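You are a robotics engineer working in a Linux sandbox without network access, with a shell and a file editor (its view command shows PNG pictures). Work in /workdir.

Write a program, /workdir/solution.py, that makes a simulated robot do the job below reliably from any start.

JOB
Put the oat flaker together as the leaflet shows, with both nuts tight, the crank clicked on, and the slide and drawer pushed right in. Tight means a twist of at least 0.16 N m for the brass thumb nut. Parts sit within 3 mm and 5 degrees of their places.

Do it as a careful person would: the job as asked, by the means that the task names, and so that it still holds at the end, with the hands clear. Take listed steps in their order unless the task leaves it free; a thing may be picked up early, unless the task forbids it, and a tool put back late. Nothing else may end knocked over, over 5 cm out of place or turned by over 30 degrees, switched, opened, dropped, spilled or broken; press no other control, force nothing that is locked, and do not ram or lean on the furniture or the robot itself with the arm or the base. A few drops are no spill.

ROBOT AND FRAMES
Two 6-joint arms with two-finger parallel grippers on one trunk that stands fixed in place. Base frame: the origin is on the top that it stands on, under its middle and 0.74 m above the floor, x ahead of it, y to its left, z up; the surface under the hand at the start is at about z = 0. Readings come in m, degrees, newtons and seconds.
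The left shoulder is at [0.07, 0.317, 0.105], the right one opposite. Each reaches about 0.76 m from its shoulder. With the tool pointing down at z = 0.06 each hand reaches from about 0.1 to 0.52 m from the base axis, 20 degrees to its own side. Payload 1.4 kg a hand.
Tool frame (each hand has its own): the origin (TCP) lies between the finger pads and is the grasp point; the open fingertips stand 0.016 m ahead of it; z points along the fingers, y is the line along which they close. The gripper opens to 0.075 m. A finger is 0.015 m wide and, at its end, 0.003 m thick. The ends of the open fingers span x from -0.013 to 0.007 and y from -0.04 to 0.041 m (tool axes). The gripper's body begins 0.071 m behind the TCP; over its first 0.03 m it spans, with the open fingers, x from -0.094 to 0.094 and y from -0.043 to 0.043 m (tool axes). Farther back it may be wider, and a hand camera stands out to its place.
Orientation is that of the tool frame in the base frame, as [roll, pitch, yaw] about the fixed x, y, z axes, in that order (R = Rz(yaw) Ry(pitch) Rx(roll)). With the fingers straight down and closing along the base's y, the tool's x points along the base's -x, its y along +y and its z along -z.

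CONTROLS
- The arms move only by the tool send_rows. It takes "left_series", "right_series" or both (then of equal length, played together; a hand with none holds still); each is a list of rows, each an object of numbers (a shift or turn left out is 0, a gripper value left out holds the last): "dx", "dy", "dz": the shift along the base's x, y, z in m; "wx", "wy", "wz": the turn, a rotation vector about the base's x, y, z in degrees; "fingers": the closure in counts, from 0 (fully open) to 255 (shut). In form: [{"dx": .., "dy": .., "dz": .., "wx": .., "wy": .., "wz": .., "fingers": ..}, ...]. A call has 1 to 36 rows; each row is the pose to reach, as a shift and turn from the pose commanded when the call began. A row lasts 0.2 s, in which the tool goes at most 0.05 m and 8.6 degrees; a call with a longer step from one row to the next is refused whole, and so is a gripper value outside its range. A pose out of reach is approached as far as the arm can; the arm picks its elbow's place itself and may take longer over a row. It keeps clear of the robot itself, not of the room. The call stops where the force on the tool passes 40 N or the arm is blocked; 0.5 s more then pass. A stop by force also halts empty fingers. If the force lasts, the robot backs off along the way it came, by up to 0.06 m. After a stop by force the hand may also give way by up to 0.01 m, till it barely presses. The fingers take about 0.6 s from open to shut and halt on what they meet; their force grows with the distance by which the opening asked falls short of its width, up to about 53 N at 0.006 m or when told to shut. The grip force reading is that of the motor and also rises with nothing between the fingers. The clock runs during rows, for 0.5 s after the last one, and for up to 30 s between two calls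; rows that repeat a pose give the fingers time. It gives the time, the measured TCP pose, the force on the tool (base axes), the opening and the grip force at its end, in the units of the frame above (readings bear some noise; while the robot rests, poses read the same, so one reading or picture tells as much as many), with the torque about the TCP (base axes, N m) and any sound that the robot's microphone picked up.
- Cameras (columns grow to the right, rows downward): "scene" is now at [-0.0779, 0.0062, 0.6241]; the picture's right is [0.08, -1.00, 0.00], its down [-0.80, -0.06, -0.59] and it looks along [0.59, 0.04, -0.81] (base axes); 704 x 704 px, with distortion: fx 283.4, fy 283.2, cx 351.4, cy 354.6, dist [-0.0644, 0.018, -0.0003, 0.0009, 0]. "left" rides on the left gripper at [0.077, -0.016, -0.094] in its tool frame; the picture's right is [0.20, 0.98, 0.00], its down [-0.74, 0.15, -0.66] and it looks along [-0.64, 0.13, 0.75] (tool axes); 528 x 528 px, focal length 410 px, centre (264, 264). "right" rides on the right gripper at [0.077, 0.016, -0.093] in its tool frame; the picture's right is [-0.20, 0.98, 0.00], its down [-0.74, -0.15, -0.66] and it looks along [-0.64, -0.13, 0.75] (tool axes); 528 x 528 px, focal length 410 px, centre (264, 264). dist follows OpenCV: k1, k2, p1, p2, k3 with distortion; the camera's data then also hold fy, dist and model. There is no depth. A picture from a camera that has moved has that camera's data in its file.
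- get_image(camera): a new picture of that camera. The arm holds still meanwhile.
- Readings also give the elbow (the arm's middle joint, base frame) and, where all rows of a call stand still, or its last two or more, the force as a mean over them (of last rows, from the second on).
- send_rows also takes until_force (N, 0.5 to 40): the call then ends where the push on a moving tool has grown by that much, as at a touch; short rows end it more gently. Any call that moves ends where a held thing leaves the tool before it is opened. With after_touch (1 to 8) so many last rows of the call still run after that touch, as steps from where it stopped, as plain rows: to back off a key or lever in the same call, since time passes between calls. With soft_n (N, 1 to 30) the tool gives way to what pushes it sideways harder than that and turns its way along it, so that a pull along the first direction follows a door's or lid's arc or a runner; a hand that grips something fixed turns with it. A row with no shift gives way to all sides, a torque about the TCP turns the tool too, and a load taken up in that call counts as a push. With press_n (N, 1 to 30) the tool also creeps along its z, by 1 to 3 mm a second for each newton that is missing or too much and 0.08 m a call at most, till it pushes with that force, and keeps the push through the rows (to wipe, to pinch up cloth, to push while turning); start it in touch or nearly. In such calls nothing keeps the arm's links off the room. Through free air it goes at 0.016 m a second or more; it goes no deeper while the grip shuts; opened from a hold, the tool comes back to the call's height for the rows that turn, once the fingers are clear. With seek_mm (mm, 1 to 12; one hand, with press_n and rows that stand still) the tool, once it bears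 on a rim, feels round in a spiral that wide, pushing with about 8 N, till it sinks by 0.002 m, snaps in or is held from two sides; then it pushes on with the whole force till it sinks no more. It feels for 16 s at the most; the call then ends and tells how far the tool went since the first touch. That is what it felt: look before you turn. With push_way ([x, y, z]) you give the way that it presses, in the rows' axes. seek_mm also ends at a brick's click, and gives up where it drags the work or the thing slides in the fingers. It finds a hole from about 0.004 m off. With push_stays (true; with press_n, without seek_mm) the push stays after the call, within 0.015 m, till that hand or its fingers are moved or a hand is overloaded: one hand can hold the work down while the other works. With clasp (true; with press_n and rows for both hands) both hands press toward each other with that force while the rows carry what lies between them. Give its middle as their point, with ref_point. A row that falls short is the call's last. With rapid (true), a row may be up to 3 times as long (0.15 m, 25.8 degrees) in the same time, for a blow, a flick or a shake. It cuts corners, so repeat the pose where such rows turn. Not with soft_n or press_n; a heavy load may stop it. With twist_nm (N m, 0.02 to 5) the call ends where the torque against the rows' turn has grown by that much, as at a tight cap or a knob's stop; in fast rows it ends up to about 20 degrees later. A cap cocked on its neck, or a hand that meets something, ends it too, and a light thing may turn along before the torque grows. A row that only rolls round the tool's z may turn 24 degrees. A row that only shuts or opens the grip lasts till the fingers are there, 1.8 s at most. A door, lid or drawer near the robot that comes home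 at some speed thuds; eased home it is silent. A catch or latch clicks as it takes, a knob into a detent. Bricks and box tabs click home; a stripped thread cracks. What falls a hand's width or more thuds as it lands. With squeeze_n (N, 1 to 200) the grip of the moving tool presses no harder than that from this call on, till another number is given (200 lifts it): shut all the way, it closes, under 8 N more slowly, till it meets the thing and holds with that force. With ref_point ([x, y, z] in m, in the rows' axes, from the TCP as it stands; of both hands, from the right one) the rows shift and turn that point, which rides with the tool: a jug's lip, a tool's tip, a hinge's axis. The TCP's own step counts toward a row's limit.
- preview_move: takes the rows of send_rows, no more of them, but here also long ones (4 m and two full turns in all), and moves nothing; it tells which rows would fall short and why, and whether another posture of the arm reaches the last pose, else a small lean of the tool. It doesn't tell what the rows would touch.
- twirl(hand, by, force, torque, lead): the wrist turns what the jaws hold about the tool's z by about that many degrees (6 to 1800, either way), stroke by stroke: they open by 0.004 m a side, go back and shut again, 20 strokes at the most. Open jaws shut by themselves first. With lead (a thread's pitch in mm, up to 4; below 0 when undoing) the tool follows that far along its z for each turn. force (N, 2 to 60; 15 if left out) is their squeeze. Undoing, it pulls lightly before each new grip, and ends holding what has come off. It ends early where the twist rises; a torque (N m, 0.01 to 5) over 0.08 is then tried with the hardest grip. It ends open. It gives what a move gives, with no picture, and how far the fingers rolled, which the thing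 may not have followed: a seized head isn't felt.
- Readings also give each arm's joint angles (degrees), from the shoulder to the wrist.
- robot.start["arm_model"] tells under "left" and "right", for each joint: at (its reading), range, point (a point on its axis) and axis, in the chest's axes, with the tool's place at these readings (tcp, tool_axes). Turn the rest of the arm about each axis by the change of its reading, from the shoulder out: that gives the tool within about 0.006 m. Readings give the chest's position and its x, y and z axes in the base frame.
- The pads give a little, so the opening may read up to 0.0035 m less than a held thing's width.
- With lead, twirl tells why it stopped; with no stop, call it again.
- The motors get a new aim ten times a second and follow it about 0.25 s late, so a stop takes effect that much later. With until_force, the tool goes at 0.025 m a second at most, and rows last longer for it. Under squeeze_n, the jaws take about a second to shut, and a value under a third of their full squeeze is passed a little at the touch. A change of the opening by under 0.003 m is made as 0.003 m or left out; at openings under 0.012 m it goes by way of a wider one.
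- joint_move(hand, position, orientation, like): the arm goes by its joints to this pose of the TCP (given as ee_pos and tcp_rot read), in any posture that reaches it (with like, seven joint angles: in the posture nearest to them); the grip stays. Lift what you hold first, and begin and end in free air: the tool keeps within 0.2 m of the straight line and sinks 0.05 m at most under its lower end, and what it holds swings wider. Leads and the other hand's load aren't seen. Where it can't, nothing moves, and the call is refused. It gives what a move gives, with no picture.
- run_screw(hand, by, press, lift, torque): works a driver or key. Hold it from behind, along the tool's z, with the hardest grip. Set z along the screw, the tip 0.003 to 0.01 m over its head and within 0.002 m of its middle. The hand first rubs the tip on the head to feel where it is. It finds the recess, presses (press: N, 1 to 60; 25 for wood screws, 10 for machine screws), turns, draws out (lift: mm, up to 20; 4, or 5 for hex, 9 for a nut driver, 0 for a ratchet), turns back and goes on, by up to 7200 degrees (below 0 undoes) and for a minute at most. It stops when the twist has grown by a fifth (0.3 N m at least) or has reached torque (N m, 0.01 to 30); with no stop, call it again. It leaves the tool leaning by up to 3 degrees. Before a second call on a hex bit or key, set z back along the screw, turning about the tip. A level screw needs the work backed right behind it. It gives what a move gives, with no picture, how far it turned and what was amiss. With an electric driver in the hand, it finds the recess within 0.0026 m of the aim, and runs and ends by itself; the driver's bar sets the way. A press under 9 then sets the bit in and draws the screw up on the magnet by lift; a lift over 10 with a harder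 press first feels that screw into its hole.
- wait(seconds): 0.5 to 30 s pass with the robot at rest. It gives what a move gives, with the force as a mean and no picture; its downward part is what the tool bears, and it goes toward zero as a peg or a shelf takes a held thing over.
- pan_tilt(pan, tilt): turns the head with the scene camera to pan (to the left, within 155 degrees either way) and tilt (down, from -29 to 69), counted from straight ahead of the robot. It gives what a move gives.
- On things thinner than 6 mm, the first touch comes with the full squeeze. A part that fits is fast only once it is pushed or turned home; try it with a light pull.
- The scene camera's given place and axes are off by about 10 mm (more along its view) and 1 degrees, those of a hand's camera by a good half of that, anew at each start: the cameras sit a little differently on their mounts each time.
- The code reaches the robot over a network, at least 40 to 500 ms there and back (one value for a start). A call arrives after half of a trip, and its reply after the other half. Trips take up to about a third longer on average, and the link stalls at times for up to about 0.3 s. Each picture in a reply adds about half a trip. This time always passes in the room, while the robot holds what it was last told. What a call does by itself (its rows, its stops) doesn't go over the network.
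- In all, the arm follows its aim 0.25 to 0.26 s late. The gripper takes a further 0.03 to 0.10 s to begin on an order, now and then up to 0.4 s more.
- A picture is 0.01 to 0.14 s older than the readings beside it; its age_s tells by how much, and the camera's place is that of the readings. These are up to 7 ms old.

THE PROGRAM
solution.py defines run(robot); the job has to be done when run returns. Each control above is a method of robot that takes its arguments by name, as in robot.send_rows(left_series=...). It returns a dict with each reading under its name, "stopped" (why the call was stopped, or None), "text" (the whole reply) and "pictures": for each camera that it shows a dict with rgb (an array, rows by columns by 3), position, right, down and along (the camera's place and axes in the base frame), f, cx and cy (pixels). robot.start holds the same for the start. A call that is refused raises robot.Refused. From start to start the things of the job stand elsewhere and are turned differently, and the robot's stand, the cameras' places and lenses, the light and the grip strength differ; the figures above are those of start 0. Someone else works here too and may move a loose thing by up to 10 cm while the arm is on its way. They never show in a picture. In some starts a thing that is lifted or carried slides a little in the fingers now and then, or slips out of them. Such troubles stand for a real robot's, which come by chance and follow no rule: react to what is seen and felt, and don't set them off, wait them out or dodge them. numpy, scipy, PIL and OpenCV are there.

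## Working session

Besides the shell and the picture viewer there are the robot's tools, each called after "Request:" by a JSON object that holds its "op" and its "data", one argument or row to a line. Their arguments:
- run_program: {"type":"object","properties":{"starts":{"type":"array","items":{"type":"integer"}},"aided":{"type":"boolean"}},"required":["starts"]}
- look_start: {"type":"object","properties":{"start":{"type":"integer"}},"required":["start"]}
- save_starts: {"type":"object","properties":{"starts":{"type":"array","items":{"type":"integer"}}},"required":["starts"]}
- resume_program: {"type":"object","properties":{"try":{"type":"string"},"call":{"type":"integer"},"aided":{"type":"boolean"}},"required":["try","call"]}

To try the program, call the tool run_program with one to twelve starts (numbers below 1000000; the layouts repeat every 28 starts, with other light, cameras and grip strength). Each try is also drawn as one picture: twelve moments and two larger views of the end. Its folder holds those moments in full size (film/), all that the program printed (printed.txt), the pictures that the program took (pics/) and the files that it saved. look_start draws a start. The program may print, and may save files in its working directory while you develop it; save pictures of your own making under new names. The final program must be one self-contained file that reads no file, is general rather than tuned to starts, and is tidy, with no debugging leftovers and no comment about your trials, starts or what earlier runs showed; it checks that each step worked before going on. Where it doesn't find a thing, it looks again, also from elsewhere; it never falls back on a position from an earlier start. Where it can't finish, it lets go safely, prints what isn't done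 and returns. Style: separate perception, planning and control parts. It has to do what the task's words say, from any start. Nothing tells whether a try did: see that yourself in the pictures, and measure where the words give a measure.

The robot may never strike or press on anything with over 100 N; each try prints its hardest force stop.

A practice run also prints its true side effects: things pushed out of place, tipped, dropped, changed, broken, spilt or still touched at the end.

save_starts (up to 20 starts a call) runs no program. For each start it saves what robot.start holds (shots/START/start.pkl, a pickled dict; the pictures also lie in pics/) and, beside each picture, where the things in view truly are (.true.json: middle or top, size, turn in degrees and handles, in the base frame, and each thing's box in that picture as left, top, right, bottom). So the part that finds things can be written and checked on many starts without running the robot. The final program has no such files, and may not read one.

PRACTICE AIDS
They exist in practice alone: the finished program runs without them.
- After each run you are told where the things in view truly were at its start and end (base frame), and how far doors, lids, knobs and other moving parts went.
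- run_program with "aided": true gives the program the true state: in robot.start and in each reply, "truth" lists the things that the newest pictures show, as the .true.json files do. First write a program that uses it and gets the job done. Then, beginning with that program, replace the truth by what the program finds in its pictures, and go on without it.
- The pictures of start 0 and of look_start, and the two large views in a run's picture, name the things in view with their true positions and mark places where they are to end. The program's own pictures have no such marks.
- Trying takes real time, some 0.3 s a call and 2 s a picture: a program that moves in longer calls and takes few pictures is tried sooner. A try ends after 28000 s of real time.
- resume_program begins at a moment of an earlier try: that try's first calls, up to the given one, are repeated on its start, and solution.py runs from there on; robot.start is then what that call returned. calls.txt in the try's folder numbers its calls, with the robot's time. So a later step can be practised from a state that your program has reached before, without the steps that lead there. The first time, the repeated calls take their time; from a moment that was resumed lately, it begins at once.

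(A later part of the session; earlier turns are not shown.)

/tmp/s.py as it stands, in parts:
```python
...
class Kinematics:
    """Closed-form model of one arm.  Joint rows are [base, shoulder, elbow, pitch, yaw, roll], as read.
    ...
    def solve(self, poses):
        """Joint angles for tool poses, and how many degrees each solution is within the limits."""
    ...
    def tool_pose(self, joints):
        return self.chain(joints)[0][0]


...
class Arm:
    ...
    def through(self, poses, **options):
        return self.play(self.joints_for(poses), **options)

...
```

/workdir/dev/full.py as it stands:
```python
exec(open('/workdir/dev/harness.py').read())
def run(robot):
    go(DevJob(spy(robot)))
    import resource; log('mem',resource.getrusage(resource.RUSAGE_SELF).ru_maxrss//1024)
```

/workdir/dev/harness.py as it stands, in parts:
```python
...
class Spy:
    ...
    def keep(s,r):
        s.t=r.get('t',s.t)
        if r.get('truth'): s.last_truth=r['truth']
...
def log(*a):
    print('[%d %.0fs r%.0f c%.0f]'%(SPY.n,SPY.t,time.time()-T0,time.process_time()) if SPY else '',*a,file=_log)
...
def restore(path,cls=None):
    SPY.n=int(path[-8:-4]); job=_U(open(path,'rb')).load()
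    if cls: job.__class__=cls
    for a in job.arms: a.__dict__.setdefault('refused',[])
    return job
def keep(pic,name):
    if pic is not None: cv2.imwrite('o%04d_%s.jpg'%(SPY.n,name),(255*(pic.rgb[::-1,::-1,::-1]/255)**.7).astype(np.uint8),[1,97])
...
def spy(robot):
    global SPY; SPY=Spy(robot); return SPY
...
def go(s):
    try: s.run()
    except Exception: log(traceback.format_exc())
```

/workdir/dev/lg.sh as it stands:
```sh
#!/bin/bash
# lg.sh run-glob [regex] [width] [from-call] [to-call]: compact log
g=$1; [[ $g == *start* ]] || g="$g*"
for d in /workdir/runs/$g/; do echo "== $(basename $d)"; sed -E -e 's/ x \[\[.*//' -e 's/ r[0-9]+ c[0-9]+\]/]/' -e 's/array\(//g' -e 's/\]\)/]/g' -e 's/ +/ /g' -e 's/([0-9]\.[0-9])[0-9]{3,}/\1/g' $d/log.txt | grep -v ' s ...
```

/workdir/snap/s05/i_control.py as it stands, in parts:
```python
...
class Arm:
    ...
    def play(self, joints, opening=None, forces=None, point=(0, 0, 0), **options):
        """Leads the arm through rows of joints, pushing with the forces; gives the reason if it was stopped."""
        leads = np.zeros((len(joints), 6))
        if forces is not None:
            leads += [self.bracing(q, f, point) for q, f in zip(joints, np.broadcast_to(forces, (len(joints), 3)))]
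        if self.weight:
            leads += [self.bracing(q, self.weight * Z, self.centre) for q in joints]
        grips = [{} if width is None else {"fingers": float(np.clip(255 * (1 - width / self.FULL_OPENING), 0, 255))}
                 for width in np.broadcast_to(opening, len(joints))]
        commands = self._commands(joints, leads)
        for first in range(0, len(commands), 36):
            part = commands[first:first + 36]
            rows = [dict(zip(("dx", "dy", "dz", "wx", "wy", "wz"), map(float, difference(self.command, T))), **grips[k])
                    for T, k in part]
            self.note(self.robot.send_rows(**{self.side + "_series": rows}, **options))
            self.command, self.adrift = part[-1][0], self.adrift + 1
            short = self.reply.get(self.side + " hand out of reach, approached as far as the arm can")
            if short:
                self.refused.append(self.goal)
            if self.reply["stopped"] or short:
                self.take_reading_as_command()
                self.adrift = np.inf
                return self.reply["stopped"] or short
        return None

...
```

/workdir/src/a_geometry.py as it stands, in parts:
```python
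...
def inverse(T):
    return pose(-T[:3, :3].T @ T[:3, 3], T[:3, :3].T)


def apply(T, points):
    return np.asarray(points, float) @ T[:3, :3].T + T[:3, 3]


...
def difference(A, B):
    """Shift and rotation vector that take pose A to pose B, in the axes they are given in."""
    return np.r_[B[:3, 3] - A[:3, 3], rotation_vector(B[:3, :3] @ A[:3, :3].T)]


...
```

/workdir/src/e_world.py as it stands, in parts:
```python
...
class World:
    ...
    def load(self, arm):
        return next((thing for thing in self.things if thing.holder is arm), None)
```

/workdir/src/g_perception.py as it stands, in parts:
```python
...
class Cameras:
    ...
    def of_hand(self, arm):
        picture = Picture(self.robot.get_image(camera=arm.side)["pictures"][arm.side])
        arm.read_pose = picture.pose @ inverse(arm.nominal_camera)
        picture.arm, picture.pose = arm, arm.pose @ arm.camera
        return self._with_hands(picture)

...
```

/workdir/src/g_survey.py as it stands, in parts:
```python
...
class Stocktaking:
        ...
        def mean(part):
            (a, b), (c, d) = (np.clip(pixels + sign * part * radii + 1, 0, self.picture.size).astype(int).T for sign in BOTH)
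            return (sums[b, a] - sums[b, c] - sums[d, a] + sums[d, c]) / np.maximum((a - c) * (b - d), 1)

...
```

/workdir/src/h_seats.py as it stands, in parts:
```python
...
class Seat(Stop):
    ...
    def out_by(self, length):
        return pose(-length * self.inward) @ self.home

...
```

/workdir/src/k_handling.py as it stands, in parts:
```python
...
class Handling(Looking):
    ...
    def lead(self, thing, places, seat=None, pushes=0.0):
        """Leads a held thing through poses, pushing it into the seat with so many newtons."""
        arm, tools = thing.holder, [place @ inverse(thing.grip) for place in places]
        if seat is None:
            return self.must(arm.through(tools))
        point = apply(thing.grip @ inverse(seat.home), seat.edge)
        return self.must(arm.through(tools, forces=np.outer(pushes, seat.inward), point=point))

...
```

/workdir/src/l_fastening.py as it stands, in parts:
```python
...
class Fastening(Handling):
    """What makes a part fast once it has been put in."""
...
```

```bash
cd /workdir; cat > dev/fr4.py <<'E'
import os; os.chdir('/tmp'); exec(open('/workdir/dev/harness.py').read())
st=pickle.load(open('/workdir/shots/0/start.pkl','rb')); K={1:Kinematics(st['arm_model']['left']),-1:Kinematics(st['arm_model']['right'])}
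D=[r for f in sorted(glob.glob('/workdir/runs/04[12]*/fr.pkl')) for r in pickle.load(open(f,'rb'))]
E=np.array([difference(K[r['side']].tool_pose(r['aim']),K[r['side']].tool_pose(r['q']))*U for r in D])
mv=np.array([np.abs(r['aim']-r['before']).min() for r in D]); rows=np.array([len(r['rec'][2]) for r in D])
for name,m in (('all',mv>=0),('all joints move',mv>0.5),('big',(mv>0.5)&(rows>4)),('small',(mv>0.3)&(rows<=4))):
    print(name,m.sum(),'mean',E[m].mean(0),'sd',E[m].std(0))
print(np.corrcoef(E[mv>0.4].T))
for j in range(6):
    st_=np.array([(r['aim']-r['rec'][0])[j] for r in D]); h=np.array([r['heading'][j] for r in D]); e=np.array([(r['q']-r['aim'])[j] for r in D])
    print(j,[('%.2f'%(e*h)[(abs(st_)>=a)&(abs(st_)<b)].mean(),int(((abs(st_)>=a)&(abs(st_)<b)).sum())) for a,b in ((0,.1),(.1,.25),(.25,.5),(.5,1),(1,2),(2,5),(5,99))])
E
python3 dev/fr4.py
```

```text
all 576 mean [-0.19  0.04 -0.7   0.01  0.13  0.01] sd [0.68 0.71 1.09 0.18 0.22 0.18]
all joints move 230 mean [-0.19  0.05 -0.68 -0.    0.11  0.01] sd [0.72 0.7  1.11 0.19 0.22 0.18]
big 141 mean [-0.23  0.03 -0.66 -0.01  0.12  0.01] sd [0.76 0.76 1.15 0.21 0.24 0.19]
small 148 mean [-0.13  0.05 -0.76  0.01  0.11  0.01] sd [0.63 0.61 1.02 0.17 0.19 0.17]
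[[ 1.   -0.08  0.06 -0.01 -0.19  0.03]
 [-0.08  1.   -0.18  0.25  0.19  0.4 ]
 [ 0.06 -0.18  1.   -0.01 -0.58  0.04]
 [-0.01  0.25 -0.01  1.    0.04  0.08]
 [-0.19  0.19 -0.58  0.04  1.   -0.05]
 [ 0.03  0.4   0.04  0.08 -0.05  1.  ]]
0 [('0.06', 23), ('0.09', 49), ('0.10', 71), ('0.05', 126), ('0.06', 128), ('0.00', 90), ('0.04', 89)]
1 [('0.11', 34), ('0.03', 36), ('0.04', 61), ('-0.02', 112), ('-0.03', 158), ('-0.01', 84), ('-0.03', 91)]
2 [('0.10', 21), ('0.06', 30), ('0.03', 46), ('-0.01', 91), ('-0.08', 160), ('0.01', 117), ('-0.04', 111)]
3 [('0.12', 23), ('0.08', 37), ('0.03', 48), ('-0.03', 90), ('-0.07', 160), ('-0.08', 113), ('-0.08', 105)]
4 [('0.08', 20), ('0.07', 37), ('0.11', 49), ('0.04', 91), ('-0.04', 142), ('-0.07', 104), ('-0.11', 133)]
5 [('0.05', 26), ('0.05', 44), ('0.05', 58), ('-0.01', 100), ('-0.05', 138), ('-0.05', 100), ('-0.10', 110)]
```

```bash
cd /workdir; cp dev/full.py dev/exp1.py; dev/lg.sh 040_start34 'call |moves|closed' 330 80 128 | cut -c1-330 | sed -e 's/call send_rows {} stopped: //' -e 's/hand out of reach, approached as far as the arm can//' | head -30; dev/lg.sh 040_start36 'call |moves' 300 55 62; dev/lg.sh 040_start39 'call |moves|TROU' 300 321 335;  dev/lg.sh 040_start40 'call |moves|TROU' 300 300 315
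```

```text
== 040_start34
[85 190s] moves bush [114.85 206.56 10.55] [('left', 68, [ 0.17, -0. , -0.98], [329.05, 50.63])]
[86 192s] None | left : row 2 (row 2: the arm would meet the robot's body; short by 0.004 m and 3.0 degrees)
[89 194s] moves bush [115.07 206.75 10.56] [('left', 77, [ 0.17, -0. , -0.98], [329.05, 50.63])]
[90 203s] None | left : row 34 (row 34: the arm would meet the robot's body; short by 0.003 m and 3.0 degrees)
[93 211s] moves bush [117.19 206.87 10.56] [('left', 60, [ 0.5 , -0. , -0.87], [329.05, 50.63])]
[94 213s] None | left : row 3 (row 3: the arm would meet the robot's body; short by 0.003 m and 4.0 degrees)
[97 216s] moves bush [116.88 206.96 10.56] [('right', 64, [ 0.34, -0. , -0.94], [329.05, 50.63])]
[99 229s] None | right : row 33 (row 33: the arm would meet the other arm; short by 0.011 m and 1.0 degrees)
[102 234s] moves bush [118.44 207.66 10.56] [('left', 69, [-0.07, 0.16, -0.98], [200., 40.]), ('left', 77, [ 0.17, -0. , -0.98], [329.05, 50.63])]
[104 248s] None | left : row 18 (row 18: the arm would meet the robot's body; short by 0.013 m and 2.0 degrees)
[107 252s] moves bush [115.37 207.13 10.56] [('left', 76, [-0.17, 0. , -0.98], [360., 280.]), ('left', 68, [ 0.17, -0. , -0.98], [329.05, 50.63])]
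[108 261s] None | left : row 32 (row 32: the arm would meet the robot's body; short by 0.003 m and 3.0 degrees)
[111 268s] moves bush [117.48 206.3 10.56] [('left', 84, [ 0.19, -0.46, -0.87], [160., 500.]), ('left', 68, [ 0.17, -0. , -0.98], [329.05, 50.63])]
[112 272s] stopped in row 10 (left hand): the arm was blocked (arm near the robot's body); the commanded pose is now the measured one | stops so far: 1 / stopped in row 10 (left hand): the arm was blocked (arm near the robot's body); the commanded pose is now the measured one
[115 274s] moves bush [117.05 207.37 10.56] [('left', 84, [ 0.19, -0.46, -0.87], [160., 500.]), ('left', 68, [ 0.17, -0. , -0.98], [329.05, 50.63])]
[116 278s] None | left : row 6 (row 6: the arm would meet the robot's body; short by 0.003 m and 3.0 degrees) / stops so far: 1
[119 281s] moves bush [115.15 206.35 10.56] [('left', 61, [ 0.46, 0.19, -0.87], [160., 500.]), ('left', 68, [ 0.17, -0. , -0.98], [329.05, 50.63])]
[121 294s] None | left : row 11 (row 11: the arm would meet the robot's body; short by 0.003 m and 1.0 degrees) / stops so far: 1
[125 305s] moves bush [117.53 206.08 10.57] [('right', 189, [ 0. , 0.64, -0.77], [200., 40.]), ('left', 68, [ 0.17, -0. , -0.98], [329.05, 50.63])]
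[127 319s] None | right : row 33 (row 33: the arm would meet the robot's body; short by 0.017 m and 2.0 degrees) / stops so far: 1
[127 319s] GAVE UP Traceback (most recent call last):
 self.pick(thing, moves[0]
== 040_start36
[57 114s] moves bush [180.77 120.68 10.55] [('left', 91, [ 0.64, -0. , -0.77], [357.65, 50.28])]
[60 119s] call send_rows {} stopped: None | left hand out of reach, approached as far as the arm can: row 2 (row 2: the arm would meet the robot's body; short by 0.011 m and 0.0 degrees)
== 040_start39
[324 553s] moves nut [ 237.22 -179.12 8. ] [('right', 216, [ 0.25, 0.24, -0.94], [353.91, -48.74])]
[328 559s] TROUBLE left nut the hand cannot get at the nut
[330 564s] moves nut [ 238.21 -179.59 8.01] [('right', 190, [ 0.25, 0.24, -0.94], [353.91, -48.74])]
== 040_start40
[303 541s] moves nut [ 161.4 -186.27 8.01] [('right', 188, [ 0.43, 0.26, -0.87], [359.79, -45.84])]
[306 548s] call send_rows {} stopped: None | right hand out of reach, approached as far as the arm can: row 5 (row 5: the arm would meet the robot's body; short by 0.005 m and 0.0 degrees)
[307 549s] TROUBLE left nut the hand cannot get at the nut
[310 553s] moves nut [ 161.46 -186. 8.02] [('right', 17, [ 0.23, 0.25, -0.94], [359.79, -45.84])]
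```

```bash
cd /workdir; dev/lg.sh 040_start36 '.' 190 385 560 | grep -v 'stroke [0-9]' | head -50; dev/lg.sh 040_start36 'stroke [0-9]' 60 385 560 | awk '{printf "%s/%s ", $4,$5}'
```

```text
== 040_start36
[385 722s] CHECKPOINT left nut
[389 731s] fit locate nut nut 0.91/140
[389 731s] moves nut [ 176.58 -235.81 8. ] [('right', 69, [ 0.24, 0.24, -0.94], [341.67, -52.21])]
[392 743s] fit before grasp nut 0.90/136
[394 746s] closed 22.7 23.8 [-0.16 0.3 -0.51 0.08 0.11 0.16] [-1.4 0.7 1.6]
[396 747s] fit sight nut 0.90/88
[398 751s] fit sight nut 0.86/88 frame 0.75/363
[400 753s] fit sight nut 0.87/88 frame 0.75/366
[400 753s] hover [-0.47 0.23 -1.72 -0.13 0.52 -0. ]
[401 756s] pulled 0 [-0.3 -0.21 1.5 -0.4 0.46 -0.15] [-2.6 -1.6 -6.5]
[405 759s] fit inspect nut 0.88/136 frame 0.75/322
[405 759s] error nut [-0.17 -0.15 7.69 -0.43 0.92 -0.09]
[405 759s] strokes right 15 -0.9
[511 1072s] tighten 0.03 0.07
[512 1073s] tighten 0.07 0.12
[513 1074s] tighten 0.15 0.21
[514 1075s] tighten 0.24 0.27
[515 1076s] tighten 0.35 0.45
[516 1077s] tighten 0.47 0.54
[519 1080s] CHECKPOINT right nut
[522 1082s] fit locate crank crank 0.84/345
[522 1082s] moves crank [ 294.42 -164.65 10. ] [('right', 37, [ 0.17, -0. , -0.98], [325.99, -80.88])]
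[522 1082s] TROUBLE crank no free way for the right arm
[524 1084s] fit locate crank crank 0.84/346
[524 1084s] moves crank [ 294.38 -165.36 10. ] [('right', 33, [ 0.26, -0. , -0.97], [325.99, -80.88])]
[526 1090s] fit before grasp crank 0.77/256
[528 1094s] closed 4.8 6.0 [-0.59 0.17 -0.15 0.05 0.1 0.23] [-0.4 0.4 2.3]
[530 1095s] fit sight crank 0.80/117
[532 1097s] fit sight crank 0.79/117 frame 0.89/108
[534 1099s] fit sight crank 0.79/117 frame 0.77/130
[534 1099s] hover [-1.04 -0.15 0.87 0.05 -0. 0.06]
[535 1102s] entered 0 short -4.9 [-0.33 4.91 2.33 1.4 -0.21 -0.21] [-2. -2.4 -2. ]
[536 1103s] sunk 1.5 short -0.5 [-1.02 0.5 1.57 0.03 -0.34 0.04] [-2.8 -2.3 -3. ]
[538 1105s] push 4 [-1.56 3.33 1.98 0.5 -0.15 0.1 ] [-1.4 -3.1 -1. ]
[539 1106s] push 10 [-1.28 5.26 2.18 0.86 -0.27 -0.09] [ -2.1 -10.5 -2.8]
[540 1108s] push 14 [-1.16 6.42 2.61 1.14 -0.29 -0.1 ] [ 0.7 -10.5 0.9]
[541 1109s] push 17 [-0.92 7.36 2.69 1.31 -0.4 -0.14] [ -2.4 -15. -1. ]
[542 1110s] push 19 [-0.73 7.79 2.72 1.51 -0.41 -0.08] [ -1.9 -17.3 -0.8]
[546 1114s] fit inspect crank 0.18/160 frame 0.71/142
[549 1121s] fit inspect crank 0.21/240 frame 0.84/420
[552 1135s] fit inspect crank 0.26/208 frame 0.76/190
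[552 1135s] TROUBLE crank the crank is not in its place
[557 1149s] found crank 1.26 [ 278.72 -132.68 10. ]
[559 1155s] fit locate crank crank 0.81/339
[559 1155s] TROUBLE crank no hand can take the crank to its place
/ 0.07/23.0 0.05/22.7 0.05/23.0 0.02/22.7 0.08/22.7 0.01/22.4 0.03/22.4 0.02/22.0 0.06/22.7 0.06/22.7 0.05/23.0 0.07/23.0 0.03/22.7 0.01/22.7 0.07/22.4 0.00/22.4 0.03/22.4 0.00/22.4 0.02/22.7 0.04/22.7 0.05/22.4 0.06/22.4 0.01/22.7 0.10/22.4 0.03/22.7 0.02/22.7 0.05/22.7 0.06/22.7 0.08/22.4 0.09/22.4 0.04/22.7 0.07/22.7 0.08/22.7 0.07/22.7 
```

```bash
cd /workdir; for f in runs/0[1-4]*/log.txt; do awk -v f=$(basename $(dirname $f)) '/ moves | detour /{m=$6" "$7; n++} / closed /{c=$1; ct=$2} /left the tool/ && / call /{print f, "pick#" n, m, c, ct, "->", $1,$2, substr($0, index($0,"stopped in row"), 18)}' $f; done; ls runs/*/log.txt | wc -l; for f in runs/03[67]*/log.txt runs/040*/log.txt; do echo -n "$(basename $(dirname $f) | cut -c10-):$(grep -c ' closed ' $f) "; done
```

```text
015_start0 pick#5 bush [251.65 [146 227s -> [149 231s stopped in row 5 (
018_start0 pick#2 bush [204.18 [60 133s -> [63 136s stopped in row 5 (
018_start0 pick#8 short roller [162 299s -> [165 301s stopped in row 1 (
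037_start3 pick#1 bush [241.03 [48 98s -> [51 100s stopped in row 4 (
037_start7 pick#25 drawer [ [640 1383s -> [660 1424s stopped in row 8 (
040_start33 pick#1 bush [454.86 [48 108s -> [51 112s stopped in row 4 (
73
16:6 12:3 2:16 20:17 24:8 3:5 4:21 7:20 9:15 28:9 29:7 33:1 34:2 36:15 38:2 39:15 40:14 
```

```bash
cd /workdir; ls dev; grep -l preview dev/*.py; ls runs/*/*.pkl | grep -v '/ck\|/v[0-9]' | head -20; grep -h -m2 -i 'preview' runs/*/log.txt | head -5 | cut -c1-400
```

```text
__pycache__
basic.py
build.py
cache
cal1.pkl
cal2.pkl
cal3.pkl
calrun.py
crop.py
ed.py
exp1.py
exp2.py
exp3.py
feas.py
fitlab.py
fr.py
fr2.py
fr3.py
fr4.py
frames.pkl
full.py
harness.py
inv.py
kin.py
lab.py
lag.py
lg.sh
logs.py
main1.py
off.py
ov.py
scale.py
scale2.py
seg.py
selfc.py
shapefit.py
sheet.py
survey.py
tri.py
weights.py
why.py
runs/008_start1/r01.pkl
runs/008_start1/r02.pkl
runs/008_start1/r03.pkl
runs/008_start1/r04.pkl
runs/008_start1/r05.pkl
runs/008_start1/r06.pkl
runs/008_start1/r07.pkl
runs/008_start1/r08.pkl
runs/008_start1/r09.pkl
runs/008_start1/r10.pkl
runs/008_start1/r11.pkl
runs/008_start1/r12.pkl
runs/008_start1/r13.pkl
runs/008_start1/r14.pkl
runs/008_start1/r15.pkl
runs/008_start1/r16.pkl
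runs/008_start1/r17.pkl
runs/008_start1/r18.pkl
runs/008_start1/r19.pkl
runs/008_start1/r20.pkl
```

```bash
cd /workdir; head -c 2500 dev/selfc.py; ls runs/*/*.pkl | grep -v '/ck\|/v[0-9]\|008_' | head
```

```text
import os; os.chdir('/tmp')
exec(open('/workdir/dev/harness.py').read())
data,model=pickle.load(open('/workdir/runs/024_start16/prev.pkl','rb')); K=Kinematics(model['right']); KL=Kinematics(model['left'])
B=[];OK=[]
for Q,ql,text in data:
    m=re.search(r'\(row (\d+): ([^;]*);( short by ([\d.]+) m)?',text)
    if not m: OK.append((Q[-1],ql)); continue
    k=int(m[1])-1
    if k>0: B.append((m[2],Q[k-1],Q[k],ql,float(m[4] or 0)))
if __name__=='__main__':
  print(collections.Counter(b[0] for b in B),len(OK),K.mount[:3,3])
  sp=hand_spheres(75,16)
  for why in set(b[0] for b in B):
    rows=[]
    for w,q0,q1,ql,sh in B:
        if w!=why: continue
        T,L=K.chain((q0+q1)/2); P=placed_points(T,sp)[0]
        base=(KL if 'other' in why else K).mount[:3,3]
        d=np.linalg.norm(P-np.c_[np.tile(base[:2],(len(P),1)),np.clip(P[:,2],0,.105)],axis=1)-sp[:,3]; i=d.argmin()
        dt=(np.hypot(P[:,0]+.04,P[:,1])-sp[:,3]).min()
        rows.append((d[i]*1e3,*(sp[i,:3]*1e3),P[i,2]*1e3,dt*1e3,q1[1],q1[2],ql[0]))
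    rows=np.array(rows); rows=rows[rows[:,0].argsort()]
    print(why); print(rows[::max(1,len(rows)//22)].round(0))
runs/009_start1/scene.pkl
runs/014_start0/scene.pkl
runs/014_start13/scene.pkl
runs/014_start16/scene.pkl
runs/014_start17/scene.pkl
runs/014_start2/scene.pkl
runs/014_start21/scene.pkl
runs/014_start25/scene.pkl
runs/014_start4/scene.pkl
runs/014_start7/scene.pkl
```

```bash
cd /workdir; cat > dev/exp1.py <<'E'
exec(open('/workdir/dev/harness.py').read())
def click_on(self, crank, seat):
    arm=crank.holder; places=[seat.out_by(-0.001)]*4; last=2
    for force in range(4,37,2):
        self.lead(crank, places, seat, np.linspace(last,force,5)[1:]); last=force
        log("push", force, difference(seat.home, crank.pose) * U, arm.force, 'lag',difference(arm.read_pose,arm.command)*U)
        if arm.snapped: break
    keep(self.cameras.of_hand(arm),'pushed')
    self.lead(crank, places, seat, [force*0.66, force / 3, 0, 0])
Fastening.click_on=click_on
def run(robot):
    robot=spy(robot); s=restore('/workdir/runs/040_start36/ck0519.pkl'); s.ATTEMPTS=2; s.until='hopper'; go(s)
E
```

```text
(no output)
```

Request:
{"op": "resume_program", "data": {
  "try": "040_start36",
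  "call": 519
}}

```text
start 36: the program ran to its end; ended at 1128 s after 33 calls; force stops 0; side effects: none; picture: runs/043_start36/film.png
truly, at the start (base frame, m): bronze bush middle [0.437, 0.125, 0.011], turned -43.0 degrees; bronze bush middle [0.449, 0.473, 0.011], turned 40.0 degrees; bronze bush middle [0.451, -0.136, 0.011], turned -96.0 degrees; bronze bush middle [0.384, 0.405, 0.011], turned 69.0 degrees; long roller middle [0.393, 0.259, 0.024], turned 160.0 degrees; short roller middle [0.453, 0.244, 0.024], turned -20.0 degrees; clear guard middle [0.236, 0.263, 0.035], turned -60.0 degrees; bearing clamp middle [0.293, 0.396, 0.012], turned -78.0 degrees; clear guard middle [0.277, 0.288, 0.035], turned -60.0 degrees; oat hopper middle [0.589, -0.246, 0.056], turned -78.0 degrees; feed slide middle [0.38, -0.26, 0.009], turned -100.0 degrees; hopper lid middle [0.472, -0.437, 0.02], turned -170.0 degrees; flake drawer middle [0.294, -0.432, 0.029], turned -138.0 degrees; brass thumb nut middle [0.243, -0.241, 0.008], turned -57.0 degrees; brass thumb nut middle [0.188, -0.235, 0.008], turned -80.0 degrees; flaker crank middle [0.306, -0.165, 0.01], turned 6.0 degrees
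truly, at the end (base frame, m): bronze bush middle [0.366, 0.051, 0.119], turned 90.0 degrees; bronze bush middle [0.335, -0.051, 0.119], turned 90.0 degrees; bronze bush middle [0.366, -0.051, 0.119], turned -90.0 degrees; bronze bush middle [0.334, 0.051, 0.119], turned 90.0 degrees; long roller middle [0.334, -0.007, 0.118], turned -180.0 degrees; short roller middle [0.366, 0.0, 0.118], turned 0.0 degrees; clear guard middle [0.388, 0.0, 0.108], turned -90.0 degrees; bearing clamp middle [0.35, 0.051, 0.136], turned -90.0 degrees; clear guard middle [0.312, 0.0, 0.108], turned -90.0 degrees; bearing clamp middle [0.35, -0.05, 0.136], turned 90.0 degrees; oat hopper middle [0.589, -0.246, 0.056], turned -78.0 degrees; feed slide middle [0.38, -0.26, 0.009], turned -100.0 degrees; hopper lid middle [0.472, -0.437, 0.02], turned -170.0 degrees; flake drawer middle [0.294, -0.432, 0.029], turned -138.0 degrees; brass thumb nut middle [0.35, 0.051, 0.156], turned -19.0 degrees; brass thumb nut middle [0.35, -0.051, 0.156], turned -170.0 degrees
Gave up: an arm was stopped: stopped in row 4 (right hand): the arm was blocked; the commanded pose is now the measured one.
Not done: crank, hopper, slide, drawer, lid.
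Could not stand clear: an arm was stopped: stopped in row 10 (right hand): the arm was blocked; the commanded pose is now the measured one.
Could not stand clear: an arm was stopped: stopped in row 6 (right hand): the held thing left the tool; the commanded pose is now the measured one.
```

```bash
cd /workdir; dev/lg.sh 043 'push|call|ODD|TROU|error|entered|moves|CHECK' 230
```

```text
== 043_start36
[522 1082s] moves crank [ 294.29 -164.26 10. ] [('right', 37, [ 0.17, -0. , -0.98], [325.99, -80.88])]
[522 1082s] TROUBLE crank no free way for the right arm
[524 1085s] moves crank [ 294.41 -165.38 10. ] [('right', 33, [ 0.26, -0. , -0.97], [325.99, -80.88])]
[535 1103s] entered 0 short -5.2 [-0.24 5.24 2. 1.12 -0.3 -0.25] [-1.3 -1.7 -2.1]
[538 1106s] push 4 [-1.39 3.16 2.05 0.42 -0.15 0.01] [-0.5 -3.3 0.2] lag [ 6.15 18.81 4.18 4.56 -1.36 0.2 ]
[539 1107s] push 6 [-1.6 3.98 2.37 0.61 -0.16 0.07] [-1.2 -4.3 0.2] lag [ 8.14 29.01 6.8 6.97 -1.84 0.36]
[540 1109s] push 8 [-1.38 4.51 2.28 0.7 -0.16 -0. ] [-0.2 -5.9 1.3] lag [ 9.49 39.43 10.24 9.46 -2.3 0.71]
[541 1110s] push 10 [-1.25 5.05 2.29 0.79 -0.17 -0.08] [-1.7 -7.4 -0.7] lag [10.68 49.77 13.99 11.95 -2.73 1.11]
[542 1112s] push 12 [-1.15 5.57 2.57 0.98 -0.28 -0.01] [-0.4 -9.8 -0.2] lag [11.61 60.01 17.84 14.34 -2.99 1.45]
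[543 1113s] push 14 [-1.02 6.11 2.68 1.07 -0.29 -0.09] [ -0.9 -11.5 0.6] lag [12.26 70.11 22.28 16.81 -3.34 1.96]
[544 1114s] push 16 [-1.02 6.81 2.69 1.16 -0.29 -0.06] [ -3.8 -15.1 -2.3] lag [12.71 79.86 27.19 19.27 -3.63 2.42]
[545 1116s] push 18 [-0.9 7.35 2.9 1.25 -0.3 -0.13] [ -0.7 -15.8 -0.9] lag [12.77 89.64 32.26 21.71 -3.9 3.04]
[546 1117s] push 20 [-0.58 8. 3.02 1.44 -0.31 -0.17] [ -1.1 -16.6 0.5] lag [12.32 99.12 37.77 24.04 -4.13 3.69]
[547 1119s] push 22 [-0.66 8.73 3.03 1.53 -0.32 -0.24] [ -1.6 -18.8 -0.9] lag [ 11.95 108.3 43.71 26.45 -4.32 4.42]
[548 1120s] push 24 [-0.35 9.14 3.11 1.71 -0.43 -0.18] [ -0.1 -21.4 0. ] lag [ 10.86 117.54 49.85 28.75 -4.35 5.09]
[549 1122s] call send_rows {} stopped: stopped in row 4 (right hand): the arm was blocked; the commanded pose is now the measured one | heard: snap / stops so far: 1 / stopped in row 4 (right hand): the arm was blocked; the comman
[549 1122s] ODD send_rows {'heard': 'snap'}
[550 1124s] TROUBLE crank an arm was stopped: stopped in row 4 (right hand): the arm was blocked; the commanded pose is now the measured one
[550 1124s] GAVE UP Traceback (most recent call last):
 return self.must(arm.through(tools, forces=np.outer(pushes, seat.inward), point=point))
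[551 1126s] call send_rows {} stopped: stopped in row 10 (right hand): the arm was blocked; the commanded pose is now the measured one | stops so far: 2 / stopped in row 10 (right hand): the arm was blocked; the commanded pose is 
[552 1128s] call send_rows {} stopped: stopped in row 6 (right hand): the held thing left the tool; the commanded pose is now the measured one | heard: pop / stops so far: 2 / stopped in row 6 (right hand): the held thing left the
[552 1128s] ODD send_rows {'heard': 'pop'}
```

```bash
cd /workdir; cat > dev/exp1.py <<'E'
exec(open('/workdir/dev/harness.py').read())
def click_on(self, crank, seat):
    arm=crank.holder; place=seat.out_by(-0.001); tool=place@inverse(crank.grip); point = apply(crank.grip @ inverse(seat.home), seat.edge)
    def ramp(a,b,n,**k):
        st=arm.through([tool]*n, forces=np.outer(np.linspace(a,b,n+1)[1:],seat.inward), point=point,**k)
        log("push",a,b,n,k,str(st)[:50],'off',(difference(seat.home, crank.pose)*U)[:4], arm.force,'jlag',arm.nominal.solve(arm.command)[0][0]-arm.joints,'snap',arm.snapped); return st
    def test(name,steps):
        log('TEST',name); last=0
        for f,n in steps:
            if ramp(last,f,n): break
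            last=f
        else: ramp(last,0,10)
        arm.through([tool]*2); arm.snapped=False
    test('slow',[(20,24)]+[(f,4) for f in range(21,38)])
    test('long call',[(20,24),(36,36)])
    test('short calls',[(20,24)]+[(f,1) for f in range(21,38)])
    test('fast',[(10,4),(20,4),(24,2),(28,2)])
    log('TEST press'); ramp(0,20,24)
    for n in (5,10,20,30): ramp(20,20,15,press_n=n,push_way=[0,1,0])
    raise SystemError
Fastening.click_on=click_on
def run(robot):
    robot=spy(robot); s=restore('/workdir/runs/040_start36/ck0519.pkl'); s.ATTEMPTS=2; s.until='hopper'; go(s)
E
```

```text
(no output)
```

Request:
{"op": "resume_program", "data": {
  "try": "040_start36",
  "call": 519
}}

```text
start 36: the program ran to its end; ended at 1162 s after 40 calls; force stops 0; side effects: flaker crank is still touched; picture: runs/044_start36/film.png
truly, at the start (base frame, m): bronze bush middle [0.437, 0.125, 0.011], turned -43.0 degrees; bronze bush middle [0.449, 0.473, 0.011], turned 40.0 degrees; bronze bush middle [0.451, -0.136, 0.011], turned -96.0 degrees; bronze bush middle [0.384, 0.405, 0.011], turned 69.0 degrees; long roller middle [0.393, 0.259, 0.024], turned 160.0 degrees; short roller middle [0.453, 0.244, 0.024], turned -20.0 degrees; clear guard middle [0.236, 0.263, 0.035], turned -60.0 degrees; bearing clamp middle [0.293, 0.396, 0.012], turned -78.0 degrees; clear guard middle [0.277, 0.288, 0.035], turned -60.0 degrees; oat hopper middle [0.589, -0.246, 0.056], turned -78.0 degrees; feed slide middle [0.38, -0.26, 0.009], turned -100.0 degrees; hopper lid middle [0.472, -0.437, 0.02], turned -170.0 degrees; flake drawer middle [0.294, -0.432, 0.029], turned -138.0 degrees; brass thumb nut middle [0.243, -0.241, 0.008], turned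 -57.0 degrees; brass thumb nut middle [0.188, -0.235, 0.008], turned -80.0 degrees; flaker crank middle [0.306, -0.165, 0.01], turned 6.0 degrees
truly, at the end (base frame, m): bronze bush middle [0.366, 0.051, 0.119], turned 90.0 degrees; bronze bush middle [0.335, -0.051, 0.119], turned 90.0 degrees; bronze bush middle [0.366, -0.051, 0.119], turned -90.0 degrees; bronze bush middle [0.335, 0.051, 0.119], turned 90.0 degrees; long roller middle [0.335, -0.005, 0.118], turned -180.0 degrees; short roller middle [0.366, 0.0, 0.118], turned 0.0 degrees; clear guard middle [0.388, 0.0, 0.108], turned -90.0 degrees; bearing clamp middle [0.35, 0.051, 0.136], turned -90.0 degrees; clear guard middle [0.312, 0.0, 0.108], turned -90.0 degrees; bearing clamp middle [0.35, -0.05, 0.136], turned 90.0 degrees; oat hopper middle [0.589, -0.246, 0.056], turned -78.0 degrees; feed slide middle [0.38, -0.26, 0.009], turned -100.0 degrees; hopper lid middle [0.472, -0.437, 0.02], turned -170.0 degrees; flake drawer middle [0.294, -0.432, 0.029], turned -138.0 degrees; brass thumb nut middle [0.35, 0.051, 0.156], turned -19.0 degrees; brass thumb nut middle [0.35, -0.051, 0.156], turned -170.0 degrees
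```

```bash
cd /workdir; dev/lg.sh 044 'push|TEST' 230 | sed -e 's/stopped in//' -e 's/(right hand)//'
```

```text
== 044_start36
[537 1104s] TEST slow
[538 1110s] push 0 20 24 {} None off [-0.54 8.3 2.7 1.58] [ -2.3 -17.9 -0.7] jlag [ 3.34 0.22 -2.22 -15.97 -15.07 6.73] snap False
[539 1111s] push 20 21 4 {} None off [-0.41 8.63 2.69 1.57] [ -3.8 -19.2 -1.5] jlag [ 3.5 0.16 -2.25 -16.84 -15.93 6.98] snap False
[540 1112s] push 21 22 4 {} None off [-0.52 9.03 2.93 1.58] [ -2.7 -19.8 -2.2] jlag [ 3.66 0.05 -2.15 -17.85 -16.69 7.31] snap False
[541 1114s] push 22 23 4 {} None off [-0.5 9.38 3.15 1.67] [ -0.9 -19.4 -1.1] jlag [ 3.84 0.07 -2.23 -18.68 -17.46 7.6 ] snap False
[542 1116s] push 23 24 4 {}  row 4 : the arm was blocked off [ -6. -10.02 1.71 -3.18] [ 1.5 -1.3 2. ] jlag [0. 0. 0. 0. 0. 0.] snap False
[543 1117s] TEST long call
[544 1122s] push 0 20 24 {} None off [-2.89 -2.35 -1.99 0.35] [ -1.5 -24.6 5.6] jlag [ 4.1 0.98 -3.17 -17.14 -16.1 6.84] snap False
[545 1127s] push 20 36 36 {}  row 20 : the arm was blocke off [-14.54 -21.91 -3.55 -5.09] [ 1. -0.2 0.3] jlag [0. 0. 0. 0. 0. 0.] snap False
[546 1128s] TEST short calls
[547 1133s] push 0 20 24 {} None off [-4.15 -3.41 -2.94 0.11] [ -3.5 -26.1 5.5] jlag [ 4.75 0.75 -3.97 -17.71 -16.06 6.38] snap False
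[548 1134s] push 20 21 1 {} None off [-4.1 -3.13 -3.03 0.2 ] [ -2.3 -26.1 4.9] jlag [ 4.94 0.78 -4.13 -18.48 -16.84 6.58] snap False
[549 1136s] push 21 22 1 {}  row 1 : the arm was blocked off [-14.92 -19.65 -3.32 -4.4 ] [0.7 0.6 0. ] jlag [0. 0. 0. 0. 0. 0.] snap False
[550 1137s] TEST fast
[551 1138s] push 0 10 4 {} None off [-6.67 -6.93 -3.05 -1.21] [ -5.3 -17.2 1.2] jlag [ 2.57 0.56 -2.69 -10.25 -8.61 3.33] snap False
[552 1140s] push 10 20 4 {} None off [-6.01 -3.65 -2.7 -0.46] [ -0.7 -23.4 6.8] jlag [ 4.39 0.63 -3.71 -18.23 -16.36 6.55] snap False
[553 1141s] push 20 24 2 {}  row 2 : the arm was blocked off [-15.99 -19.16 -3.22 -4.9 ] [2.1 0.7 0.5] jlag [0. 0. 0. 0. 0. 0.] snap False
[554 1142s] TEST press
[555 1148s] push 0 20 24 {} None off [-4.27 -2.82 -2.44 0.2 ] [ -6.8 -27.4 1. ] jlag [ 4.3 0.73 -3.85 -17.73 -15.95 6.52] snap False
[556 1151s] push 20 20 15 {'press_n': 5, 'push_way': [0, 1, 0]} None off [-4.22 -5.11 -1.3 9.27] [ -0.2 -14.6 1.1] jlag [ 8.89 5.54 -10.94 -11.03 -7.47 7.41] snap False
[557 1155s] push 20 20 15 {'press_n': 10, 'push_way': [0, 1, 0]} None off [-4.16 -5.37 -1.32 10.16] [ -0.2 -13.5 1.4] jlag [ 9.38 5.91 -11.58 -10.37 -6.51 7.73] snap False
[558 1159s] push 20 20 15 {'press_n': 20, 'push_way': [0, 1, 0]} None off [-4.45 -4.51 -1.89 9.01] [ -4.6 -21.1 -2. ] jlag [ 8.54 5.7 -11.19 -10.67 -7.91 7.55] snap False
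[559 1162s] push 20 20 15 {'press_n': 30, 'push_way': [0, 1, 0]} None off [-3.96 -2.43 -2.81 1.18] [ -5. -27.1 2.1] jlag [ 4.71 1.19 -4.61 -16.88 -15.1 6.6 ] snap False
```

```bash
cd /workdir; python3 - <<'E'
import pickle,collections,re
data,model=pickle.load(open('/workdir/runs/024_start16/prev.pkl','rb'))
print(len(data),data[0][0].shape)
seen=set()
for Q,ql,t in data:
    k=re.sub(r'[-\d.]+','#',t); k=re.sub(r'(#, )+','',k)
    if k not in seen and len(seen)<7: seen.add(k); print(repr(t[:420]))
E
python3 dev/selfc.py; cat dev/feas.py
```

```text
420 (36, 6)
'every row is in reach'
"right hand would fall short: row 27, 28, 29, 30, 31, 32, 33, 34, 35, 36 (row 27: the arm would meet the robot's body; short by 0.009 m and 2.0 degrees; no clear posture reaches the last pose from here; it does with the tool turned by [14.0, 24.0, -12.0] degrees about the base axes)"
"right hand would fall short: row 34, 35, 36 (row 34: the arm would meet the robot's body; short by 0.006 m and 1.0 degrees; no clear posture reaches the last pose from here)"
"right hand would fall short: row 33 (row 33: the arm would meet the robot's body; short by 0.004 m and 272.0 degrees; another posture of the arm reaches the last pose)"
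'right hand would fall short: row 26, 27, 28, 29, 30, 31, 32, 33, 34, 35, 36 (row 26: joint 6 at its end (1 is at the shoulder); short by 0.004 m and 133.0 degrees; no clear posture reaches the last pose from here; it does with the tool turned by [27.0, -2.0, 13.0] degrees about the base axes)'
'right hand would fall short: row 25, 26, 27, 28, 29, 30, 31, 32, 33, 34, 35, 36 (row 25: the arm would meet the other arm; short by 0.006 m and 1.0 degrees; no clear posture reaches the last pose from here; it does with the tool turned by [17.0, 17.0, 18.0] degrees about the base axes)'
'right hand would fall short: row 24, 25, 26, 27, 28, 29, 30, 31, 32, 33, 34, 35, 36 (row 24: the arm would meet the other arm; short by 0.015 m and 5.0 degrees; no clear posture reaches the last pose from here)'
Counter({"the arm would meet the robot's body": 139, 'the arm would meet the other arm': 19, 'joint 6 at its end (1 is at the shoulder)': 1}) 261 [ 0.06 -0.3   0.  ]
joint 6 at its end (1 is at the shoulder)
[[ 89. -45. -50. -60. 133. 382. -50. 145.  80.]]
the arm would meet the robot's body
[[  41.   87.   16. -105.  151.  155.  -61.  141.   80.]
 [  50.   87.   16. -105.  155.  100.  -33.  142.   80.]
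 [  56.    6.   39.   14.   44.  221.    2.  135.   80.]
 [  58.   87.   16. -105.  132.  268.  -29.  141.   80.]
 [  59.  -84.   50.  -60.   71.  225.  -33.  155.   80.]
 [  61.  -45.   50.  -60.  124.  239.  -37.  144.   80.]
 [  63.   -5.   49.  -48.  130.  143.  -22.  138.   80.]
 [  65.    6.  -39.   14.   68.  340.  -25.  137.   80.]
 [  67.    5.  -40.    2.   94.  147.  -30.  134.   80.]
 [  67.   87.   16. -105.  177.  345.  -24.  134.   80.]
 [  69.   -2.   46.  -34.  111.   99.  -21.  137.   80.]
 [  71.   87.   16. -105.  179.  266.  -15.  134.   80.]
 [  75.   87.   16. -105.  169.  293.    3.  134.   80.]
 [  91.    6.  -39.   14.   60.  142.  -18.  134.   80.]
 [ 110.    6.   39.   14.   40.   98.    5.  127.   80.]
 [ 145.   87.   16. -105.  186.   11.  -19.  120.   80.]
 [ 162.   87.   16. -105.  200.   44.    4.  111.   80.]
 [ 194.   87.   16. -105.   58.   74.   -3.  136.   80.]
 [ 222.   87.   16. -105.  150.   28.    3.  112.  135.]
 [ 250.   -6.  -50.  -60.  111.   60.    5.  116.   80.]
 [ 285.   87.   16. -105.  181.   56.   16.  102.   80.]
 [ 332.   -6.  -50.  -60.  177.   25.   20.   84.   80.]
 [ 406.   87.   16. -105.   42.  148.   33.   96.  135.]
 [ 432.   87.   16. -105.  104.  215.   38.   70.  135.]]
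the arm would meet the other arm
[[  27.  -84.  -50.  -60.  120.  199.   52.   50.  135.]
 [  38.   87.   16. -105.  118.  261.   52.   54.   80.]
 [  45.  -84.  -50.  -60.   79.  161.   56.   47.  135.]
 [  50.   -8.   42.  -12.  111.  153.   36.   72.   80.]
 [  53.  -35.   49.  -48.  105.  182.   53.   50.   80.]
 [  65.    4.   40.   -4.  120.  171.   48.   44.   80.]
 [  68.  -84.  -50.  -60.  158.  192.   42.   60.   80.]
 [  83.   -6.   50.  -60.   89.  186.   51.   54.   80.]
 [  83.  -84.  -50.  -60.  143.  186.   41.   64.   80.]
 [  84.  -32.   44.  -22.  127.  218.   40.   59.   80.]
 [  86.  -84.  -50.  -60.  123.  173.   47.   53.   80.]
 [ 105.  -84.   50.  -60.  146.   95.   38.   68.   80.]
 [ 108.  -84.  -50.  -60.  162.  138.   26.   84.   80.]
 [ 112.  -84.  -50.  -60.  153.  102.   26.   84.   80.]
 [ 126.  -80.    0.  -82.  144.  178.   43.   61.   80.]
 [ 126.  -50.   49.  -48.  173.   69.   38.   55.   80.]
 [ 131.  -32.   44.  -22.  163.  149.   25.   76.   80.]
 [ 142.   -4.   39.   14.  137.   89.   22.   75.   80.]
 [ 162.  -10.  -40.    7.  144.  124.   24.   72.   80.]]
"""feas.py steps [starts]: plans every move offline from the true layout"""
import os; os.chdir('/tmp')
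exec(open('/workdir/dev/harness.py').read())
class R: pass
flat=lambda x,y,a: shift(x,y)@turn(Z,a)
FR=pickle.load(open('/workdir/dev/frames.pkl','rb'))
def layout(st):
    f=f'/workdir/dev/cache/lay{st}.pkl'; rb=R(); rb.start=pickle.load(open(f'/workdir/shots/{st}/start.pkl','rb')); s=Handling(rb); w=s.world
    if not os.path.exists(f):
        Stocktaking(w,s.cameras._with_hands(Picture(rb.start['pictures']['scene']))).find_all(); L=[(t.kind.name,t.place) for t in w.things if t.kind.name in ('leaflet','bowl')]
        seen=[]
        for j in glob.glob(f'/workdir/shots/{st}/pics/*.true.json'):
            seen+=[t for t in json.load(open(j))['things'] if t['name'] in NAMES and not any(t['centre']==u['centre'] for u in seen)]
        for t in seen:
            k=KINDS[NAMES[t['name']]]; yaw=t['yaw']+90 if 'roller' not in k.name and k.name!='crank' else wrap(t['yaw'],180) if 'roller' in k.name else wrap(t['yaw'],90)
            T=k.at(np.array(t['centre']),yaw,k.lying[0]); T[2,3]+=t['centre'][2]-apply(T,k.shape.middle)[2]; L.append((k.name,T))
            for stand,mem in STANDS.items():
                if k.name==mem[0][0] and stand not in dict(L):
                    o=[u for u in seen if NAMES[u['name']]==mem[1][0] and u is not t]
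                    if o: L.append((stand,flat(*(np.add(t['centre'],o[0]['centre'])/2)[:2],yaw)))
        os.makedirs('/workdir/dev/cache',exist_ok=True); pickle.dump(L,open(f,'wb')); return layout(st)
    for n,T in pickle.load(open(f,'rb')): w.add(n,T)
    w.frame=w.add('frame',flat(*FR[st][:2,3],yaw_of(FR[st]))); w.things.append(obstacle(shift(.74),(40,100),(-900,900),(0,900)))
    for a,sg in zip(s.arms,BOTH): a.read_pose=a.nominal.tool_pose(np.array(ASIDE)*[sg,1,1,1,1,1]); a.aim=a.joints
    return s
if __name__=='__main__':
  sel=sys.argv[1].split(','); V=len(sys.argv)>2
  for st in map(int,sys.argv[2].split(',')) if V else range(28):
    s=layout(st); w=s.world; out=[]; t0=time.time()
    for step in leaflet():
        name,seats=step.name,step.seats(w)
        th=min(w.loose(name),key=lambda t:norm(t.middle-w.frame.middle)) if w.loose(name) else None
        if sel==['all'] or name.split()[-1] in sel:
            ms=plan_moves(w,th,seats) if th else None
            out.append(name[:2]+':'+('?' if th is None else 'XX' if ms is None else ''.join(m.arm.side[0] for m in ms)))
            if V and ms: print('  ',name,[(m.arm.side,m.grasp,((m.source.place@th.kind.grasps[m.grasp])[:3,2]).round(1).tolist(),((m.target.place@th.kind.grasps[m.grasp])[:3,2]).round(1).tolist()) for m in ms])
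        th=th or w.add(name,seats[0].home); th.place,th.fitted=seats[0].home,True
    print(st,'y%+.2f'%w.frame.place[1,3],' '.join(out),'%.0fs'%(time.time()-t0),flush=True)
```

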